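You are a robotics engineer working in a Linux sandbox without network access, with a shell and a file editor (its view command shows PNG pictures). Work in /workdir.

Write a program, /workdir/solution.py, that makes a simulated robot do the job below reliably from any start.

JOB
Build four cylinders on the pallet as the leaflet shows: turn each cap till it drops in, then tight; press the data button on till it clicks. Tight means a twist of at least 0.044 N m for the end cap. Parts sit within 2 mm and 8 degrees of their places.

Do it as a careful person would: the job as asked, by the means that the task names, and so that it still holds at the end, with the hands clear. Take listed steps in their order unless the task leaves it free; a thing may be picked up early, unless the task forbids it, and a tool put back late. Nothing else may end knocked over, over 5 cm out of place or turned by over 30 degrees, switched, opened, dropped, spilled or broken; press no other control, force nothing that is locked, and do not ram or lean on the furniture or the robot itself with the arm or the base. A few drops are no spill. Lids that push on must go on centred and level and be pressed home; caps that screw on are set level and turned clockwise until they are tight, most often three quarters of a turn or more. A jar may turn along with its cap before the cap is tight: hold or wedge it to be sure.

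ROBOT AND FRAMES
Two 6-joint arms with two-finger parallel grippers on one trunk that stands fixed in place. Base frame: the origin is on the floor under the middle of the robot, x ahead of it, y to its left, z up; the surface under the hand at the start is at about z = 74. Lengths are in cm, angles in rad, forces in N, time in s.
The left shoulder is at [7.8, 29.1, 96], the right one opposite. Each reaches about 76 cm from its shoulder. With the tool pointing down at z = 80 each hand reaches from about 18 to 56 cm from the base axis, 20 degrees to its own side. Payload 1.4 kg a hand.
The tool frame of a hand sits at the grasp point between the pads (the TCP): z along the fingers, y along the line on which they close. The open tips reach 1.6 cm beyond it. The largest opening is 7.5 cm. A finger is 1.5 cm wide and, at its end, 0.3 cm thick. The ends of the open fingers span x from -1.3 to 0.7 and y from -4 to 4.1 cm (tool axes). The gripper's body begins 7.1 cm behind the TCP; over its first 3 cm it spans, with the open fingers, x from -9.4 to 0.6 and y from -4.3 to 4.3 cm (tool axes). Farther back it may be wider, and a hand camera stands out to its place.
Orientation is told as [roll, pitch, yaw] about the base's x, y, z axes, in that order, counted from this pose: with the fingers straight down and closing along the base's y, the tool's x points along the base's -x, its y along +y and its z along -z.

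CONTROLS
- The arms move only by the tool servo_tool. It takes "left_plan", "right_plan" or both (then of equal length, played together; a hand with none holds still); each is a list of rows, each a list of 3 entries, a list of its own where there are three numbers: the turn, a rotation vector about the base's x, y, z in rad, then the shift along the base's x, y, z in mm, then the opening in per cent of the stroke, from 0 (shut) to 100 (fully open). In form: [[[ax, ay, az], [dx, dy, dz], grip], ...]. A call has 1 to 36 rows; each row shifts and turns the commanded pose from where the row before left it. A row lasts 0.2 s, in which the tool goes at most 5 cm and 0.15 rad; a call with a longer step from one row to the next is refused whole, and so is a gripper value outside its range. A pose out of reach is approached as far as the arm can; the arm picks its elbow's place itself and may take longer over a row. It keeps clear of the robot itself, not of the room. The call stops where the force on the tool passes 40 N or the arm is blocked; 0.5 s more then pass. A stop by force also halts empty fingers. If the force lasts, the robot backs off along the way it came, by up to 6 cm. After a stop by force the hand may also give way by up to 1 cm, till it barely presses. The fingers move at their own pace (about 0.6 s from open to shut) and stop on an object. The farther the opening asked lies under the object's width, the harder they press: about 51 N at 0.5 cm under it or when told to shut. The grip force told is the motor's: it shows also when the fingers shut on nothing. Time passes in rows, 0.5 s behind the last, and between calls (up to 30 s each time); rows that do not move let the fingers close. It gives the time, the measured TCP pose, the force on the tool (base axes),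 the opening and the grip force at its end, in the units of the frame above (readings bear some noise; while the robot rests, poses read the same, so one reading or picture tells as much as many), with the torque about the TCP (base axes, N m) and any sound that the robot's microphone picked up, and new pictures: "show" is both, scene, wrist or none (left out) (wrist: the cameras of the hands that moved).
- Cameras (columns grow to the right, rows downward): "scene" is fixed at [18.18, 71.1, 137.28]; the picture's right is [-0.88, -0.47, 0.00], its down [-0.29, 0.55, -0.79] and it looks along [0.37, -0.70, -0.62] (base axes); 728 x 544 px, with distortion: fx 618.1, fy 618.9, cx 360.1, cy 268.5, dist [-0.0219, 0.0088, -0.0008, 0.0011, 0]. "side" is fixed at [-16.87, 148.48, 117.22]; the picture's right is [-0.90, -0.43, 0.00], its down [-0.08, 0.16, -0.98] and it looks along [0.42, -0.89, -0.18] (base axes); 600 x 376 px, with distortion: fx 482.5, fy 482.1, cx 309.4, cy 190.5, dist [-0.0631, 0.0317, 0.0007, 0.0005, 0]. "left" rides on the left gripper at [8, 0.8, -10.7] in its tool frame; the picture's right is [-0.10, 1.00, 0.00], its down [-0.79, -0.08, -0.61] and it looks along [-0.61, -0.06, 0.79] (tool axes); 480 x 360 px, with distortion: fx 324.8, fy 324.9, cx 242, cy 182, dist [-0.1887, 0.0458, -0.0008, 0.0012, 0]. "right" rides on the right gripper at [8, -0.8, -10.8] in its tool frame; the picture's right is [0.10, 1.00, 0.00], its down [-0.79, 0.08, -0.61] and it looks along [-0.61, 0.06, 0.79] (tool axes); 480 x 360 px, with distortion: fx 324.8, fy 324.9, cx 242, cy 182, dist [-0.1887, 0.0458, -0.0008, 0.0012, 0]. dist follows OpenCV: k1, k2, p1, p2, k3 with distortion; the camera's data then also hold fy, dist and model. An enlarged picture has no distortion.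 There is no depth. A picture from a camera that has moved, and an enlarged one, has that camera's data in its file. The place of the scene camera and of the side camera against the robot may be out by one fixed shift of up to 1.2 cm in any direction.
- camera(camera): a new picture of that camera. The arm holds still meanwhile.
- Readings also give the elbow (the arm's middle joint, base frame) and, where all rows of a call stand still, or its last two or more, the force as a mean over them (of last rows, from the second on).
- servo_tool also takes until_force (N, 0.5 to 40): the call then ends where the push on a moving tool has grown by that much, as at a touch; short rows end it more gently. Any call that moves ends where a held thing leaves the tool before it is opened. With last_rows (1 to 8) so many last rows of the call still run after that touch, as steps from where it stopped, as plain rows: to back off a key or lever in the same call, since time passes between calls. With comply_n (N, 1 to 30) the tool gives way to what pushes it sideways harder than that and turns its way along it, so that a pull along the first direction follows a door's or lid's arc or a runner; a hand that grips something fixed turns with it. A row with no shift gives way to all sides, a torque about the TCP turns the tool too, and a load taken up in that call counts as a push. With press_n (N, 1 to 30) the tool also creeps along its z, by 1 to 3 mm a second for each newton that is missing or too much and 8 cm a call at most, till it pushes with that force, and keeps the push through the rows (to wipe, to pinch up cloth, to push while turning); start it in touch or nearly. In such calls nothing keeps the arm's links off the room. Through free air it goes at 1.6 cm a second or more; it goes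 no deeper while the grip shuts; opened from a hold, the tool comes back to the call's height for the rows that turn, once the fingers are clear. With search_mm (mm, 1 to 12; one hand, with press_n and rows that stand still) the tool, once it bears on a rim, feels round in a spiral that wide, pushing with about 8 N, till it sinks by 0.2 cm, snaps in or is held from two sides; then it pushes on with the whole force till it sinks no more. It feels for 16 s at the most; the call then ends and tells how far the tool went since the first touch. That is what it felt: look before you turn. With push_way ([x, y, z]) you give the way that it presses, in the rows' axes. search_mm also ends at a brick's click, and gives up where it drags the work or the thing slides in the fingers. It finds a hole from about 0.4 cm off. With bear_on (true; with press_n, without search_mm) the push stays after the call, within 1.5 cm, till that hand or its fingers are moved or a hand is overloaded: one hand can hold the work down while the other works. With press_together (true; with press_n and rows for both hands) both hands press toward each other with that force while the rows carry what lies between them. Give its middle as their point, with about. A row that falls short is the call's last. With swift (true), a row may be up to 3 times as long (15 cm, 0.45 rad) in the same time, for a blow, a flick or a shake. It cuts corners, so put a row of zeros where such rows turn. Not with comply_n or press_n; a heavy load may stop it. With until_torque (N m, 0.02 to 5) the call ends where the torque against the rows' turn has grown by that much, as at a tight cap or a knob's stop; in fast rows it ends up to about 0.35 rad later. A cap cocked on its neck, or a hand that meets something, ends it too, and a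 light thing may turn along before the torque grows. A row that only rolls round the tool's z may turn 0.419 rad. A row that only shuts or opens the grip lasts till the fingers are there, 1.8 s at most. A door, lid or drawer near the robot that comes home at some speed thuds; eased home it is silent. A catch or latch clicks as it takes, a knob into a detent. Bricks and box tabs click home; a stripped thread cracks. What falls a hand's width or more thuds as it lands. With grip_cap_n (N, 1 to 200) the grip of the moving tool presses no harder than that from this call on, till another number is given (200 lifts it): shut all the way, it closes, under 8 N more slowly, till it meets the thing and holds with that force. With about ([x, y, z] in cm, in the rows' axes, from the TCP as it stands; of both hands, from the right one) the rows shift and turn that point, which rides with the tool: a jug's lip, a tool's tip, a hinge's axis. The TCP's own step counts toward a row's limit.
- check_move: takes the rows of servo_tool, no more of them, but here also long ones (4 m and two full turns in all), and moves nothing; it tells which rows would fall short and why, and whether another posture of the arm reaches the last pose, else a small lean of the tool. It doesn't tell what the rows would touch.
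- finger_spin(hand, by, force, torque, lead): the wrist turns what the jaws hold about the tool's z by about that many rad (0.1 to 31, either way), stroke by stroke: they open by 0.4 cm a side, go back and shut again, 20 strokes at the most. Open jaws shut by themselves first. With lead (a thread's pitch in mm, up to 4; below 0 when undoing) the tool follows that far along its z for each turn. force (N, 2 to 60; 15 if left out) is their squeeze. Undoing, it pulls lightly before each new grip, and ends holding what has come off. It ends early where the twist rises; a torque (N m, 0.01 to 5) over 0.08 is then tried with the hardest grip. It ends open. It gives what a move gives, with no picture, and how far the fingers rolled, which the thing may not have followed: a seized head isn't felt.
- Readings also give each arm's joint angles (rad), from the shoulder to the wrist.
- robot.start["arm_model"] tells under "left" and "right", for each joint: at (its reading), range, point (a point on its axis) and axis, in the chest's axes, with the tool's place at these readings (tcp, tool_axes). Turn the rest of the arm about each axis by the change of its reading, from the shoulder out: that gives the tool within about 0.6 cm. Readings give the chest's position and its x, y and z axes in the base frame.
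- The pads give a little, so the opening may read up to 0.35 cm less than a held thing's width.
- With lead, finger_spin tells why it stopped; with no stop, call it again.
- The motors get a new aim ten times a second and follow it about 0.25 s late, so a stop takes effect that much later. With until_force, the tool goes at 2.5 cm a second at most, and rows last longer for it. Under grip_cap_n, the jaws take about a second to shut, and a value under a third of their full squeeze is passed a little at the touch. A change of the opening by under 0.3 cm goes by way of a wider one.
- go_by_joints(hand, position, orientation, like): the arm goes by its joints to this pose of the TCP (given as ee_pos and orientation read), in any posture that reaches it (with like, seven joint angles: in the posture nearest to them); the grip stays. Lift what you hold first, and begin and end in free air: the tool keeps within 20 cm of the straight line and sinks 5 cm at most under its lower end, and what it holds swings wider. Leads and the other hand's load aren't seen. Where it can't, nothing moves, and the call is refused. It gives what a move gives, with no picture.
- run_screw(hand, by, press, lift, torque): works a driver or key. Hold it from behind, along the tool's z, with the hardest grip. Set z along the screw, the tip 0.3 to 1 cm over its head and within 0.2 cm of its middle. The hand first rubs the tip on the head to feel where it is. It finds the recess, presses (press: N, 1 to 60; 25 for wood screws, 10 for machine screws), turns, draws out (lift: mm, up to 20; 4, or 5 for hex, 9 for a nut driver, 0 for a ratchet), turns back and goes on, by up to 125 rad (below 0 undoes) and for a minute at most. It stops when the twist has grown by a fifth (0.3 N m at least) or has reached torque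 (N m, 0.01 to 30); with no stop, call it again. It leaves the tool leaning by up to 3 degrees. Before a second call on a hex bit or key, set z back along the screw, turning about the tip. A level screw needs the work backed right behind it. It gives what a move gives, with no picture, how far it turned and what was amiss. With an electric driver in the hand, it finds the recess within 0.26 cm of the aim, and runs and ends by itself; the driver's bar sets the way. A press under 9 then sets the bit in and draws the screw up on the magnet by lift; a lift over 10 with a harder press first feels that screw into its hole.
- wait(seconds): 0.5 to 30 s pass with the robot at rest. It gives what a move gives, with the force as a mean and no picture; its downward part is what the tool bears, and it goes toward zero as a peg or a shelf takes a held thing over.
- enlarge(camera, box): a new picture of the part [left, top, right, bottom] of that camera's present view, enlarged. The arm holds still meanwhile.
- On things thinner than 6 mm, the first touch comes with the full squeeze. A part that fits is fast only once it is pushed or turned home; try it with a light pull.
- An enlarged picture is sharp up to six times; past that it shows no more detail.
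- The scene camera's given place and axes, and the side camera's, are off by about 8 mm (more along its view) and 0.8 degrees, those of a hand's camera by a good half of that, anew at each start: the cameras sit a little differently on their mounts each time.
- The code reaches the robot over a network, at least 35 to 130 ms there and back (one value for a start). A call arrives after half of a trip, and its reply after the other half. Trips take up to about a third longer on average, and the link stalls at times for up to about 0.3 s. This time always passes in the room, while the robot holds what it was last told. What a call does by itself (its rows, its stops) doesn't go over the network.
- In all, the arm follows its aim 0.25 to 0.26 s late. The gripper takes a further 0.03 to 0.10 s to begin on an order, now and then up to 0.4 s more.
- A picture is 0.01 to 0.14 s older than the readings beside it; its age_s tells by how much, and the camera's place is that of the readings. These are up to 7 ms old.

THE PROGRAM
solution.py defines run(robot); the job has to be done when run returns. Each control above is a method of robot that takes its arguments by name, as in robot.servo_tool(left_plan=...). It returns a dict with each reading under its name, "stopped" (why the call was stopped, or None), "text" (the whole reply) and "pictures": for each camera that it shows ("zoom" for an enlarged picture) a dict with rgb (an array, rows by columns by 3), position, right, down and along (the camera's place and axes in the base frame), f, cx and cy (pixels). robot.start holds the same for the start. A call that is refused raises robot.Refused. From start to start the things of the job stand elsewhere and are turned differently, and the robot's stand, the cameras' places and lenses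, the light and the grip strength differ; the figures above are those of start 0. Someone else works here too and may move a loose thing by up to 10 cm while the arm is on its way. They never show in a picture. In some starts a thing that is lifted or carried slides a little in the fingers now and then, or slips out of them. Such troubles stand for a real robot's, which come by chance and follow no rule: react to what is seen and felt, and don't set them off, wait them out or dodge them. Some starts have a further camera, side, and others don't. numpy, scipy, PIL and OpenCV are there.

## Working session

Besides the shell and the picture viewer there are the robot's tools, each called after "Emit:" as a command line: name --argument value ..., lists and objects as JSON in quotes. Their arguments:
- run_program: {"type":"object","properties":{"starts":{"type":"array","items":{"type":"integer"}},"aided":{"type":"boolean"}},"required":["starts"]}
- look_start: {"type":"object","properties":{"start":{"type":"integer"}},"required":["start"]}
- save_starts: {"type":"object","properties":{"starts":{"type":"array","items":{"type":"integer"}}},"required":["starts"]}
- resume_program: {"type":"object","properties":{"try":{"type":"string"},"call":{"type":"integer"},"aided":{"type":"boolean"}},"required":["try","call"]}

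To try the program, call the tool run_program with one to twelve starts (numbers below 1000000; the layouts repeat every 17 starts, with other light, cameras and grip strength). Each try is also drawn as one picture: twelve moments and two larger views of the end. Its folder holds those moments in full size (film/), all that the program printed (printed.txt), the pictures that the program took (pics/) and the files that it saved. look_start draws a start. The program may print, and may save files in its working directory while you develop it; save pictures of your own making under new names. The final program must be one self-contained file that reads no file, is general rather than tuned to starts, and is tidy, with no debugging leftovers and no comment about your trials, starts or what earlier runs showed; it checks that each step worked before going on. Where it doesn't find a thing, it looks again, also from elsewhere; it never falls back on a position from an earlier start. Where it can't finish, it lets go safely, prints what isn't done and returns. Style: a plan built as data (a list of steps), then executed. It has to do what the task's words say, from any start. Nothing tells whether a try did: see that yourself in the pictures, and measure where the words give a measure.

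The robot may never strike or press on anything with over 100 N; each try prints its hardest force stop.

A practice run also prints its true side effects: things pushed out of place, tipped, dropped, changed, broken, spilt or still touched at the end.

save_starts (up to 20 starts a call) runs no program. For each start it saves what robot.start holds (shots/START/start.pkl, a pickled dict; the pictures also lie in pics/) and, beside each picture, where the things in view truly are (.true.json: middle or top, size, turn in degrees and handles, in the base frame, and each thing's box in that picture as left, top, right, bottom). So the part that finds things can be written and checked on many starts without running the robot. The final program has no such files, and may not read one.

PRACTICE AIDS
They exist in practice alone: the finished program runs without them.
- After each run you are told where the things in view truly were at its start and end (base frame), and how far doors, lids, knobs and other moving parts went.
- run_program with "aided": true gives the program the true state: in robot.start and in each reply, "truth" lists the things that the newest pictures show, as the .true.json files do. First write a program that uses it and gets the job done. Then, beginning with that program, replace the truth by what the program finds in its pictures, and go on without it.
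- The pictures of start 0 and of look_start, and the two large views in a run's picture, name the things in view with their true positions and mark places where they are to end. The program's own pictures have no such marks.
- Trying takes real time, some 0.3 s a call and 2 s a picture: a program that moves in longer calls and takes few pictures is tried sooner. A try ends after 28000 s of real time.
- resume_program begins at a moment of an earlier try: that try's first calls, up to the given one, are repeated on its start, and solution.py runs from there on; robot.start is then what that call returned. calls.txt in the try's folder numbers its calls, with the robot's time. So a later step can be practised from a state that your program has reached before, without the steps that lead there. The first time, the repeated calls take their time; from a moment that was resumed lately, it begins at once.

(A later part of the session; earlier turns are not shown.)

View /workdir/m.png

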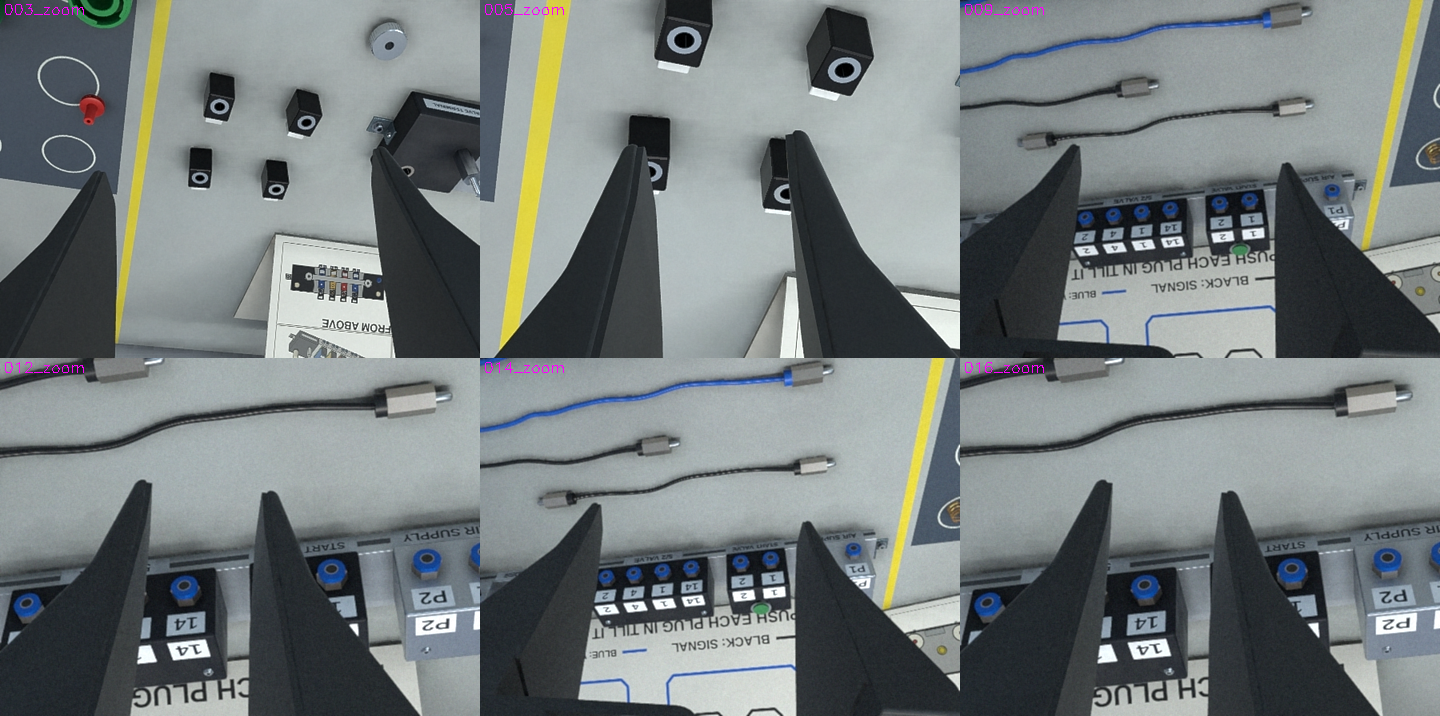

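```bash
cd /workdir && wc -l src/*.py && cat src/a_base.py src/c_hand.py
```

```text
  332 src/a_base.py
  439 src/b_vision.py
  318 src/c_hand.py
  120 src/d_route.py
  547 src/e_job.py
 1756 total
"""Builds four cylinders on the workpiece pallet, in the order of the leaflet.

Every part and the pallet are found by fitting their outlines to enlarged pictures. The arms'
readings are only good for coarse moves, so each grasp and each fit is steered by the hand's own
camera, which sees the fingers, the held part and its place in one picture.

Lengths are in cm, angles in rad, in the robot's base frame.
"""
import copy
import functools
import itertools
from dataclasses import dataclass

import cv2
import numpy as np
from scipy.ndimage import gaussian_filter1d
from scipy.optimize import linear_sum_assignment
from scipy.spatial import ConvexHull
from scipy.spatial.transform import Rotation

PI = np.pi
UP = np.array([0.0, 0.0, 1.0])
DOWNWARD = np.diag([-1.0, 1.0, -1.0])      # the tool's axes with the fingers straight down
TABLE = 74.0
CRUISE = 86.5                              # the height at which the hands travel
HOVER = 5.0                                # the distance from which a part is looked at
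WORK_AREA = ((16.5, 80.0), (-50.0, 50.0))
STATION = 30.0                             # from the middle of the work place to either yellow tape
BEAM = ((-20.0, -42.0, 0.0), (16.0, 42.0, 85.5))       # the corners of the robot's own frame

# The pallet, in its own frame, whose origin is the foot of the pin.
PLATE = 78.15
PLATE_HALF = (5.655, 8.385)
PLATE_CORNER = 1.02
PLATE_THICKNESS = 1.45
POCKETS = ((3.357, 5.622), (-3.357, -5.622), (3.357, -5.622), (-3.357, 5.622))
POCKET_RADIUS = 2.09
POCKET_DEPTH = 0.7
BARREL_TOP = 1.8
PIN = len(POCKETS)                         # the pin counts as the fifth place

# The hand, in the tool frame.
STROKE = 7.5
TIP_Z, TIP_NEAR, TIP_FAR = 1.6, 0.55, -0.65
JOINTS = [0, 1, 3, 4, 5, 6]                # which of the joint readings belong to real joints
STIFFNESS = np.array([8e3, 8e3, 8e3, 1e3, 1e3, 1e3])   # of the joints, N cm per rad

# What the colour does across an edge, going outward: a gradient in RGB, or ANY.
ANY = np.zeros(3)
LIGHTER = np.full(3, 0.5)
DARKER = -LIGHTER
BRASSIER = np.array([0.7, 0.0, -0.7])


class Trouble(Exception):
    """A step did not go as it should."""


# ------------------------------------------------------------------------------------ geometry

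def unit(v):
    return v / np.maximum(np.linalg.norm(v, axis=-1, keepdims=True), 1e-9)


def norm(v):
    return float(np.linalg.norm(v))


def wrap(angle):
    return (angle + PI) % (2 * PI) - PI


def rot(vector):
    return cv2.Rodrigues(np.asarray(vector, float))[0]


def rotvec(matrix):
    return Rotation.from_matrix(matrix).as_rotvec()


def heading(angle):
    return np.array([np.cos(angle), np.sin(angle), 0.0])


def bearing(v):
    return float(np.arctan2(v[1], v[0]))


def turn_onto(a, b):
    """The shortest rotation that takes the direction a to the direction b."""
    axis = np.cross(a, b)
    return rot(unit(axis) * np.arctan2(norm(axis), a @ b))


def tool_axes(yaw, lean):
    """Fingers that close level and point down, leaning away from the robot toward the yaw."""
    return rot(UP * yaw) @ rot([0.0, -lean, 0.0]) @ DOWNWARD


def yaw_and_lean(axes):
    yaw = bearing(np.cross(axes[:, 1], UP))
    return yaw, float(np.arctan2(axes[:, 2] @ heading(yaw), -axes[2, 2]))


class Pose:
    """A rigid transform; `@` chains poses or maps points."""

    def __init__(self, p=(0.0, 0.0, 0.0), R=None):
        self.p = np.array(p, float)
        self.R = np.eye(3) if R is None else np.array(R, float)

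    def __matmul__(self, other):
        if isinstance(other, Pose):
            return Pose(self.p + self.R @ other.p, self.R @ other.R)
        return np.asarray(other, float) @ self.R.T + self.p

    def inv(self):
        return Pose(-self.p @ self.R, self.R.T)

    def shifted(self, by):
        return Pose(self.p + by, self.R)

    def turned(self, rotation, about):
        return Pose(about + rotation @ (self.p - about), rotation @ self.R)

    @property
    def axis(self):
        return self.R[:, 2]

    @property
    def tilt(self):
        return float(np.arccos(np.clip(self.R[2, 2], -1.0, 1.0)))


def circle(radius, z, count=12):
    angles = np.arange(count) * 2 * PI / count
    return np.stack([radius * np.cos(angles), radius * np.sin(angles), np.full(count, z)], 1)


def solid(points, margin=0.0):
    """The convex hull of the points, as rows [n, d] with n.x + d <= 0 inside."""
    planes = np.unique(ConvexHull(points).equations.round(5), axis=0)
    return planes - [0.0, 0.0, 0.0, margin]


def drum(pose, radius, low, high):
    """A cylinder about the pose's axis, as a solid."""
    normals = np.vstack([circle(1.0, 0.0, 16), UP, -UP]) @ pose.R.T
    reach = np.r_[np.full(16, radius), high, -low]
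    return np.column_stack([normals, -normals @ pose.p - reach])


def box_distance(points, low, high):
    beyond = np.maximum(np.subtract(low, points), np.subtract(points, high))
    return np.linalg.norm(beyond.clip(0.0), axis=-1) + beyond.max(-1).clip(None, 0.0)


def hidden(points, eye, solids):
    """Which of the points lie behind or inside one of the solids, seen from the eye."""
    result = np.zeros(len(points), bool)
    for planes in solids:
        outside = points @ planes[:, :3].T + planes[:, 3]
        slope = (eye - points) @ planes[:, :3].T
        crossing = -outside / np.where(np.abs(slope) < 1e-9, 1e-9, slope)
        enters = np.where(slope < 0, crossing, 0.0).max(1).clip(0.0)
        leaves = np.where(slope >= 0, crossing, 1.0).min(1).clip(None, 1.0)
        result |= enters < leaves
    return result


# ------------------------------------------------------------------------------------ outlines
# An outline is an array of samples [point, tangent, outward, cue] in the thing's own frame.

def arc(radius, z, cue, middle=0.0, half=PI, centre=(0.0, 0.0)):
    count = max(8, int(half / PI * (20 + 16 * radius)))
    angles = middle + half * ((2 * np.arange(count) + 1) / count - 1)
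    outward = np.stack([np.cos(angles), np.sin(angles), np.zeros(count)], 1)
    return np.hstack([np.r_[centre, z] + radius * outward, np.cross(UP, outward), outward,
                      np.tile(cue, (count, 1))])


def segment(a, b, outward, cue, count=10):
    a, b = np.array(a, float), np.array(b, float)
    points = a + (np.arange(count)[:, None] + 0.5) / count * (b - a)
    return np.hstack([points, np.tile(np.r_[unit(b - a), outward, cue], (count, 1))])


def round_outline(edges, eye, centre=(0.0, 0.0, 0.0)):
    """The outline of a turned part; its near and far arcs and its flanks face the eye."""
    centre = np.array(centre, float)
    toward = bearing(eye - centre)
    pieces = []
    for where, radius, z, cue in edges:
        spread = np.arccos(min(radius / max(norm((eye - centre)[:2]), 1e-3), 0.95))
        if where == "flanks":
            for outward in (heading(toward + spread), heading(toward - spread)):
                pieces.append(segment(radius * outward + UP * z[0], radius * outward + UP * z[1],
                                      outward, cue, int(4 + 4 * (z[1] - z[0]))))
        else:
            middle, half = {"ring": (0.0, PI), "near": (toward, 0.92 * spread),
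                            "far": (toward + PI, 0.97 * (PI - spread))}[where]
            pieces.append(arc(radius, z, cue, middle, half))
    outline = np.vstack(pieces)
    outline[:, :3] += centre
    return outline


def coil_outline(count=240):
    """The spring's wire: three and a half rising turns, and a level half turn at either end."""
    turns = np.linspace(0.0, 4.5, count)
    outward = np.stack([np.cos(2 * PI * turns), np.sin(2 * PI * turns), np.zeros(count)], 1)
    points = 0.705 * outward + np.outer(np.interp(turns, [0.5, 4.0], [0.04, 1.56]), UP)
    return np.hstack([points, unit(np.gradient(points, axis=0)), outward, np.zeros((count, 3))])


def pallet_outline(filled, eye):
    """The plate, by its lower edge on the near sides, and each pocket or what stands in it."""
    (hx, hy), corner = PLATE_HALF, PLATE_CORNER
    half = np.array([[hx, corner - hy, 0], [hx, hy - corner, 0], [hx - corner, hy, 0], [corner - hx, hy, 0]])
    corners = np.vstack([half, -half])
    pieces = []
    for a, b in zip(corners, np.roll(corners, -1, 0)):
        outward = unit(np.cross(b - a, UP))
        down, cue = (UP * PLATE_THICKNESS, DARKER) if (eye - a) @ outward > 0 else (0.0, ANY)
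        pieces.append(segment(a - down, b - down, outward, cue, int(2 + 2 * norm(b - a))))
    for centre, parts in zip(POCKETS, filled):
        if not parts:
            pieces.append(arc(POCKET_RADIUS, 0.0, LIGHTER, centre=centre))
            continue
        edges = [("near", 2.055, POCKET_DEPTH, ANY), ("flanks", 2.0, (0.9, 2.3), ANY)]
        edges += ([("far", 2.0, POCKET_DEPTH + CAP.seat + CAP.height, ANY)] if parts[-1] is CAP
                  else [("far", 2.0, 2.5, ANY), ("ring", 1.258, 2.32, DARKER)])
        pieces.append(round_outline(edges, eye, np.r_[centre, -POCKET_DEPTH]))
    return np.vstack(pieces + [round_outline(kind.edges[:3], eye) for kind in filled[PIN]])


def pallet_solids(pose, filled):
    """What stands on the pallet and hides its edges."""
    solids = [drum(pose @ Pose(np.r_[centre, 0.0]), 1.88, 0.0, 2.2 if parts[-1] is CAP else 1.7)
              for centre, parts in zip(POCKETS, filled) if parts]
    return solids + [drum(pose, 1.0, 0.1, 1.15)] * bool(filled[PIN])


def finger_corners(side, width):
    """One finger, as the corners of a convex body in the tool frame."""
    corners = np.array([[TIP_NEAR, 0, TIP_Z], [TIP_FAR, 0, TIP_Z], [TIP_NEAR, 0.29, TIP_Z],
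                        [TIP_FAR, 0.25, TIP_Z], [0.6, 0.76, -1.1], [-3.1, 0.3, -1.1],
                        [0.6, 0, -1.1], [-3.1, 0, -1.1]])
    root = np.array([[0.7, 0, -6.4], [0.7, 2.9, -6.4], [-8.0, 0, -6.4], [-8.0, 1.5, -6.4]])
    return [(body + [0, width / 2, 0]) * [1, side, 1]
            for body in (corners, np.vstack([corners[4:], root]))]


def finger_outline(width):
    pieces = []
    for s in (1, -1):
        y = s * width / 2
        tip, knee, root = (np.array(corner) for corner in (
            [TIP_NEAR, y + s * 0.29, TIP_Z], [0.6, y + s * 0.76, -1.1], [0.65, y + s * 1.76, -3.5]))
        pieces += [segment(tip + 0.1 * (knee - tip), knee + 0.1 * (tip - knee), [0, s, 0], LIGHTER, 16),
                   segment(knee + 0.1 * (root - knee), root, [0, s, 0], LIGHTER, 16),
                   segment([TIP_NEAR, y + s * 0.05, TIP_Z], [TIP_NEAR, y + s * 0.22, TIP_Z], UP, LIGHTER, 5)]
    return np.vstack(pieces)


# --------------------------------------------------------------------------------------- parts

@dataclass(eq=False)
class Kind:
    """A kind of part. Its own frame lies in the middle of its underside."""
    name: str
    count: int
    radius: float
    height: float
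    width: float               # between the fingers
    bite: float                # how far the fingertips reach below its top
    squeeze: float             # N
    span: float                # the opening at which the fingertips bear on its top
    mouth: float               # its height over the plate when it meets the rim of its place,
    let_go: float              # when the fingers may open,
    seat: float                # and when it is home
    hue: tuple = None          # degrees
    pallor: float = 0.4        # the least saturation of its colour
    edges: tuple = ()          # (where, radius, z, cue)
    bodies: tuple = ()         # (radius, low, high) of what hides its own edges
    foot: float = 0.0          # the height from which it has its full radius

    def outline(self, eye):
        return round_outline(self.edges, eye)

    def solids(self, pose):
        return [drum(pose, *body) for body in self.bodies]

    def ball(self, place, margin):
        """A ball about the part as it stands at the place."""
        return place + UP * self.height / 2, np.hypot(self.radius, self.height / 2) + margin

    def hull(self, pose, margin=0.0):
        return drum(pose, self.radius + margin, self.foot - margin, self.height + margin)


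def barrel(name, hue, pallor, bore):
    return Kind(name, count=2, radius=2.0, height=2.5, width=4.0, bite=1.2, squeeze=30.0, span=3.3,
                mouth=0.0, let_go=-POCKET_DEPTH, seat=-POCKET_DEPTH, hue=hue, pallor=pallor, edges=(
                    ("flanks", 2.0, (0.2, 2.3), ANY), ("near", 2.0, 0.06, ANY), ("far", 1.995, 2.5, ANY),
                    ("near", 2.005, 2.48, ANY), ("ring", 1.258, 2.32, DARKER), ("ring", bore, 2.295, LIGHTER)))


def piston(name, hue, radius):
    return Kind(name, count=2, radius=radius, height=2.2, width=0.82, bite=0.7, squeeze=15.0, span=0.1,
                mouth=1.62, let_go=0.8, seat=-0.43, hue=hue, bodies=((0.36, 0.5, 2.1),), edges=(
                    ("flanks", 0.407, (0.7, 2.0), ANY), ("near", radius, 0.01, ANY),
                    ("far", radius, 0.43, ANY), ("ring", 0.149, 2.2, ANY), ("far", 0.36, 2.18, ANY)))


WIDE_BARREL = barrel("wide-bore barrel", (13, 31), 0.5, 1.028)
NARROW_BARREL = barrel("narrow-bore barrel", (112, 162), 0.33, 0.83)
LARGE_PISTON = piston("large piston", (-14, 11), 1.0)
SMALL_PISTON = piston("small piston", (30, 50), 0.793)
SPRING = Kind("spring", count=4, radius=0.75, height=1.6, width=1.5, bite=0.55, squeeze=14.0, span=1.1,
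              mouth=1.78, let_go=1.05, seat=0.0, hue=(29, 50), pallor=0.17, edges=(
                  ("far", 0.75, 1.52, -BRASSIER), ("near", 0.75, 0.08, -BRASSIER),
                  ("near", 0.66, 1.52, BRASSIER), ("far", 0.66, 0.08, BRASSIER)))
BUTTON = Kind("data button", count=1, radius=1.11, height=1.34, width=2.2, bite=0.65, squeeze=40.0, span=0.6,
              mouth=0.62, let_go=0.0, seat=0.0, hue=(46, 66), edges=(
                  ("flanks", 1.108, (0.2, 1.1), ANY), ("near", 1.108, 0.02, ANY), ("far", 1.108, 1.23, ANY),
                  ("ring", 0.604, 1.34, DARKER), ("ring", 0.701, 1.34, LIGHTER)))
CAP = Kind("end cap", count=4, radius=2.0, height=0.8, width=4.0, bite=0.25, squeeze=30.0, span=2.0,
           mouth=1.82, let_go=1.82, seat=1.45, foot=0.47, edges=(
               ("far", 2.023, 0.778, ANY), ("near", 2.023, 0.755, ANY), ("near", 2.023, 0.45, ANY),
               ("near", 0.472, 0.77, ANY)))
KINDS = (BUTTON, WIDE_BARREL, NARROW_BARREL, LARGE_PISTON, SMALL_PISTON, SPRING, CAP)


# --------------------------------------------------------------------------------------- hands

@functools.lru_cache(maxsize=64)
def hand_points(opening, sign):
    """Balls [x, y, z, radius] in the tool frame that stand for the fingers, body and camera."""
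    def line(a, b, count):
        return np.linspace(a, b, count)
    balls = [[[8.7, 0.9 * sign, -11.6, 2.0], [4.0, 0.0, -14.0, 2.0], [-4.4, 0.0, -14.0, 3.8]]]
    for s in (1, -1):
        y = s * (opening / 2 + 0.15)
        balls += [line([0.45, y, 1.45, 0.15], [0.3, y + s * 0.3, -1.1, 0.35], 5),
                  line([0.3, y + s * 0.3, -1.1, 0.35], [-0.2, y + s * 1.9, -6.4, 0.9], 6),
< truncated lines 354-367 >
...at"][joint])), point)
    tool = chain @ Pose(model["tcp"], rot(rotvec(np.transpose(model["tool_axes"]))))
    return tool, np.vstack([np.cross(axes, tool.p - points).T, np.transpose(axes)])


def grasp_pose(kind, place, yaw, lean):
    """The tool's pose with a part that stands at the place between the fingertips."""
    axes = tool_axes(yaw, lean)
    pinch = [0.3 * np.clip(lean / 0.35, -1, 1), 0.0, TIP_Z]
    return Pose(place + UP * (kind.height - kind.bite) - axes @ pinch, axes)


def backed_off(pose, distance):
    return pose.shifted(distance * unit(UP - pose.axis))


def rows_between(a, b, pace):
    """Rows of (turn, shift) that lead from one pose to the other at `pace` cm a row."""
    turn, shift = rotvec(b.R @ a.R.T), b.p - a.p
    if not (norm(shift) < 60.0 and TABLE - 12.0 < b.p[2] < TABLE + 40.0):
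        raise Trouble("an arm was about to leave its work space")
    count = int(max(norm(shift) / pace, norm(turn) / min(0.08 * pace, 0.14))) + 1
    return [(turn / count, shift / count)] * count


class Hand(Eye):
    """An arm with its gripper and camera. Its pose is the reading, put right by what it sees."""

    def __init__(self, robot, side):
        super().__init__(robot, side)
        self.sign = 1.0 if side == "left" else -1.0
        self.base = np.array(robot.start["chest position"]) + [6.0, 30.0 * self.sign, 0.0]
        self.model = robot.start["arm_model"][side]
        self.skew, self.sag, self.mount = np.eye(3), 0.0, Pose()
        self.load = 0.0                        # the force with which it is told to press down
        self.clicked = False                   # whether a click was heard as it moved
        self.note(robot.start)
        self.mount = self.told_mount = self.pose.inv() @ told_pose(robot.start["pictures"][side])
        self.locate(self.reading)
        self.opening = self.width
        self.kind, self.grip = None, None      # what it holds, and its pose in the tool frame

    def note(self, reply):
        self.reply = reply
        self.width = reply[f"{self.name}_grip_width"]
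        self.clicked |= any(sound in str(reply.get("heard")) for sound in ("click", "snap"))
        axes = Rotation.from_euler("xyz", reply[f"{self.name}_orientation"]).as_matrix() @ DOWNWARD
        self.locate(Pose(reply[f"{self.name}_ee_pos"], axes))

    def locate(self, reading):
        self.reading = reading
        self.pose = Pose(reading.p + UP * self.sag, reading.R @ self.skew)
        self.camera = self.pose @ self.mount

    def viewpoint(self, picture):
        self.locate(told_pose(picture) @ self.told_mount.inv())    # the arm may have settled since
        return self.camera

    @property
    def part(self):
        return self.pose @ self.grip

    def fingers(self):
        return [solid(self.pose @ body, 0.04) for side in (1, -1) for body in finger_corners(side, self.width)]

    def solids(self):
        beam = solid(list(itertools.product(*zip(*BEAM))), 0.3)
        return self.fingers() + [beam] + ([self.kind.hull(self.part, 0.04)] if self.kind else [])

    def level(self, seen, z):
        turn = turn_onto(seen.axis, UP)
        upright = seen.turned(turn, self.pose.p)
        self.skew = rot(rotvec(self.skew @ self.pose.R.T @ turn @ self.pose.R))
        self.sag += z - upright.p[2]
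        self.locate(self.reading)
        return upright.shifted(UP * (z - upright.p[2]))

    def posture(self, pose):
        """For a pose of the tool: how far the wrist is from the shoulder, and its bend and roll."""
        pose = Pose(pose.p - UP * self.sag, pose.R @ self.skew.T)
        wrist = pose @ [-4.4, 0.0, -16.65] - self.base
        out = unit(wrist * [1, 1, 0])
        lean = np.arctan2(pose.axis @ out, -pose.axis[2])
        far = wrist @ out - 2.0 - 7.38 * np.sin(lean)
        high = wrist[2] + 7.38 * np.cos(lean)
        span = np.hypot(far, high)
        elbow = np.arccos(np.clip((span ** 2 + 25.23 ** 2 - 26.4 ** 2) / (2 * span * 25.23), -1.0, 1.0))
        return span, np.arctan2(high, far) - elbow - lean, wrap(yaw_and_lean(pose.R)[0] - bearing(out))

    def reaches(self, pose, spare):
        """Whether the joints can take the tool there, with `spare` cm of the arm's length left."""
        span, bend, roll = self.posture(pose)
        return bool(14.0 < span < 51.4 - spare and bend < 0.22 - 0.03 * spare and abs(roll) < 1.85)

    def polar(self, pose):
        """A pose as distance from the arm's axis, bearing, height, yaw beyond the bearing, lean."""
        out = pose.p - self.base
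        yaw, lean = yaw_and_lean(pose.R)
        return np.array([norm(out[:2]), bearing(out), pose.p[2], wrap(yaw - bearing(out)), lean])

    def from_polar(self, far, angle, z, yaw, lean):
        return Pose(self.base * [1, 1, 0] + far * heading(angle) + z * UP, tool_axes(angle + yaw, lean))

    def mirrored(self, far, angle, z, yaw, lean):
        """This hand's counterpart of a pose of the left hand."""
        return self.from_polar(far, self.sign * angle, z, self.sign * yaw, lean)

    def send(self, rows, **options):
        """Plays rows of (turn, shift in cm); returns why they were stopped, or None."""
        grip = float(np.clip(100 * self.opening / STROKE, 0, 100))
        for first in range(0, len(rows), 36):
            plan = [[[float(a) for a in turn], [10 * float(d) for d in shift], grip]
                    for turn, shift in rows[first:first + 36]]
            self.note(self.call(self.robot.servo_tool, **{f"{self.name}_plan": plan}, **options))
            if self.reply["stopped"]:
                break
        return self.reply["stopped"]

    def move(self, *goals, pace=3.0):
        """Goes through the poses in straight lines, at `pace` cm a row; stretched, the arm would swing."""
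        way, rows = (self.pose,) + goals, []
        for a, b in zip(way, way[1:]):
            span = max(self.posture(a)[0], self.posture(b)[0])
            rows += rows_between(a, b, min(pace, np.interp(span, [45.0, 49.0], [3.0, 1.2])))
        stopped = self.send(rows)
        if stopped:
            raise Trouble(f"the {self.name} arm was stopped: {stopped}")

    def dip(self, goal, rise, fall):
        """Rises, moves as from here to the goal, and comes down, always from the same side.

        Coming the same way each time leaves the joints' friction the same, so small moves are true.
        """
        out = unit((self.pose.p - self.base) * [1, 1, 0])
        top = goal.shifted(UP * rise)
        self.move(self.pose.shifted(UP * rise), top.shifted(0.3 * (np.cross(UP, out) - out)),
                  top.shifted(-0.4 * UP), top.shifted(-fall * UP), pace=0.7)

    def settle(self, goal):
        """Comes down to a pose that is near, and puts right what the soft joints leave over."""
        self.move(goal, pace=0.8)
        for slack in (0.2, 0.25, 0.3, 0.35, 0.4):
            off = self.pose.p - goal.p
            say("grasp err", off)
            if norm(off[:2]) > slack or off[2] < -0.7 * slack:
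                self.dip(goal, 1.8, 1.6)
            elif off[2] > 0.5 * slack:
                self.move(self.pose.shifted(-UP * min(off[2], 0.6)), pace=0.4)
            else:
                return True
        return False

    def aim(self, goal, load):
        """Where to send the soft arm so that the fingertips, held at the goal, press with the load."""
        angles = np.array(self.reply[f"{self.name}_joint angles"])[JOINTS]
        tool, jacobian = linkage(self.model, angles)
        wanted = Pose(tool.p + goal.p - self.pose.p, goal.R @ self.pose.R.T @ tool.R)
        for _ in range(5):
            miss = np.r_[wanted.p - tool.p, rotvec(wanted.R @ tool.R.T)]
            angles = angles + np.clip(np.linalg.lstsq(jacobian, miss, rcond=None)[0], -0.3, 0.3)
            tool, jacobian = linkage(self.model, angles)
        wrench = -load * np.r_[UP, np.cross(TIP_Z * goal.axis, UP)]
        sprung, _ = linkage(self.model, angles + jacobian.T @ wrench / STIFFNESS)
        return Pose(goal.p + sprung.p - tool.p, sprung.R @ tool.R.T @ goal.R)

    def press(self, *stages, pace=0.6, **options):
        """Goes through (pose, load) stages, pressing straight down; returns why it stopped, or None."""
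        way = [self.aim(*stage) for stage in ((self.pose, self.load),) + stages]
        stopped = self.send([row for a, b in zip(way, way[1:]) for row in rows_between(a, b, pace)],
                            **options)
        self.load = 0.0 if stopped else stages[-1][1]
        return stopped

    def rise(self, height):
        """Takes any load off, and goes straight up."""
        self.press((self.pose, 0.0), (self.pose.shifted(UP * height), 0.0), pace=0.8)

    def rest(self, rows=1, **options):
        return self.send([(np.zeros(3), np.zeros(3))] * rows, **options)

    def open(self, width, **options):
        self.opening = width
        self.rest(2, **options)

    def way_point(self, far, angle, z, yaw, lean):
        """A pose on the way: clear of the beam and the shoulder, leaning as much as its reach asks for."""
        far = max(far, np.interp(z, [93.0, 99.0], [21.5 + 9.0 * lean, 0.0]))
        balls = hand_points(STROKE, self.sign)
        pose = self.from_polar(far, angle, z, yaw, lean)
        while (box_distance(pose @ balls[:, :3], *BEAM) - balls[:, 3]).min() < 2.0:
            pose = pose.shifted([0.5, 0.0, 0.0])
        poses = [Pose(pose.p, tool_axes(angle + yaw, lean + more)) for more in np.arange(0.0, 0.6, 0.05)]
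        return next((pose for spare in (1.5, 0.5) for pose in poses if self.reaches(pose, spare)), poses[0])

    def travel(self, goal, opening=None):
        """Goes up, draws in, swings round, reaches out and comes down to the goal."""
        a, b = self.polar(self.pose), self.polar(goal)
        way = []
        if norm((goal.p - self.pose.p)[:2]) > 5.0 or abs(a[3] - b[3]) > 0.6:
            near = min(a[0], b[0], 44.0 if abs(a[1] - b[1]) > 0.12 else np.inf)
            stops = [a, np.r_[a[:2], max(a[2], CRUISE), a[3:]],
                     np.r_[min(a[0], near), a[1], max(a[2], CRUISE), a[3], min(a[4], max(b[4], 0.3))],
                     np.r_[min(b[0], near), b[1], max(b[2], CRUISE), b[3], min(b[4], max(a[4], 0.3))],
                     np.r_[b[:2], max(b[2], CRUISE), b[3:]]]
            for start, end in zip(stops, stops[1:]):
                count = int(np.abs((end - start) * [1, start[0], 1, 25, 25]).max() / 7 + 0.99)
                way += [self.way_point(*stop) for stop in np.linspace(start, end, count + 1)[1:]]
        self.opening = self.opening if opening is None else opening
        self.move(*way, goal, pace=3.0)
        if norm(goal.p - self.pose.p) > 0.9 and self.reply[f"{self.name}_force"][2] < 8.0:
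            self.move(goal)
        if norm(goal.p - self.pose.p) > 2.0:
            raise Trouble(f"the {self.name} arm did not get where it was sent")

    def find_fingers(self):
        """Learns where the camera sits from the fingers' outlines at two openings."""
        views = []
        for width in (7.0, 2.0):
            self.open(width)
            shot = self.look((self.pose @ [0.6, 0.0, 0.0], 0.375 * self.width + 1.7))
            shot.camera = self.mount
            views.append((shot, shot.rgb, lambda eye, w=self.width: finger_outline(w), lambda pose: []))
        match = Match(Pose())
        for reach in (0.7, 0.2):
            match = fit(views, match.pose, Pose(), [0.5, 0.5, 0.5, 0.005, 0.005, 0.005], reach)
        if match.good(0.6):
            self.mount = match.pose.inv() @ self.mount
            self.locate(self.reading)
        return match.good(0.6)

    def find_part(self, kind, place, others=()):
        """The pose of a part of this kind on the table near the place, and not one of the others."""
        for balls, reach in (([kind.ball(place, 2.5)], 3.5), ([], 13.0)):
            shot = self.look(*balls)
            near = [spot for spot in candidates(shot, kind, around(place, reach))
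                    if all(norm(spot - other) > min(2.5, norm(spot - place)) for other in others)]
            for other in sorted(near, key=lambda spot: norm(spot - place))[:4] + [place] * len(balls):
                match = self.examine(shot, kind, other, 0.6)
                if match:
                    return self.level(match.pose, TABLE)
        return None

    def grasp(self, kind, seen, yaw, lean):
        """Closes in on a part that was seen from the hover, grips and lifts it; False if it is gone."""
        gap = kind.bite + 0.9
        self.move(backed_off(grasp_pose(kind, seen.p, yaw, lean), gap), pace=1.2)
        shot = self.look(kind.ball(seen.p, 0.6))
        match = fit_part(shot, kind, seen, [0.3, 0.3, 0.3, 0.02, 0.02, 1.0], 0.5, self.solids())
        if not match.good():
            self.move(backed_off(self.pose, HOVER - gap), pace=1.2)
            return False
        seen = self.level(match.pose, seen.p[2])
        goal = grasp_pose(kind, seen.p, yaw, lean)
        if not self.settle(goal):
            raise Trouble(f"the fingers did not get round the {kind.name}")
        self.opening = 0.0
        self.rest(6, grip_cap_n=kind.squeeze)
        self.kind, self.grip = kind, self.pose.inv() @ seen
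        self.move(backed_off(self.pose, 2.5), pace=1.0)
        self.check_hold()
        return True

    def holds(self):
        return self.kind is not None and -0.5 < self.width - self.kind.width < 0.4

    def check_hold(self, shot=None, solids=()):
        """Makes sure that the part is still held, and sees how it lies in the fingers."""
        kind = self.kind
        if not self.holds():
            raise Trouble(f"the {kind.name} is not in the fingers")
        shot = shot or self.look(kind.ball(self.part.p, 0.6))
        match, pinch = Match(self.part), self.pose @ (UP * TIP_Z)
        for radius, pivot in [(0.3, 0.0)] + [(0.9, 0.15 * step) for step in (0, 1, -1, 2, -2, 3, -3)]:
            if not match.good(0.7 if pivot == 0.0 else 0.6):       # it may have slid or pivoted
                guess = self.part.turned(rot(pivot * self.pose.R[:, 1]), pinch)
                match = max(match, fit_part(shot, kind, guess, [radius] * 3 + [0.06, 0.06, 1.0], radius,
                                            self.fingers() + list(solids)), key=lambda m: m.quality)
        if not match.good(0.45):
            raise Trouble(f"the {kind.name} is not seen in the fingers")
        self.grip = self.pose.inv() @ match.pose
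        say("grip", self.grip @ (UP * (kind.height - kind.bite)), self.grip.axis, self.width)

    def placing(self, point):
        """The tool's pose at which the held part stands upright on the point."""
        part = self.part
        return self.pose.turned(turn_onto(part.axis, UP), part.p).shifted(point - part.p)

    def release(self):
        gap = 0.55 if self.kind is SPRING else 1.0         # wider, the tips could catch in the barrel
        self.opening, self.kind = self.width + gap, None
        self.rest(4)
```

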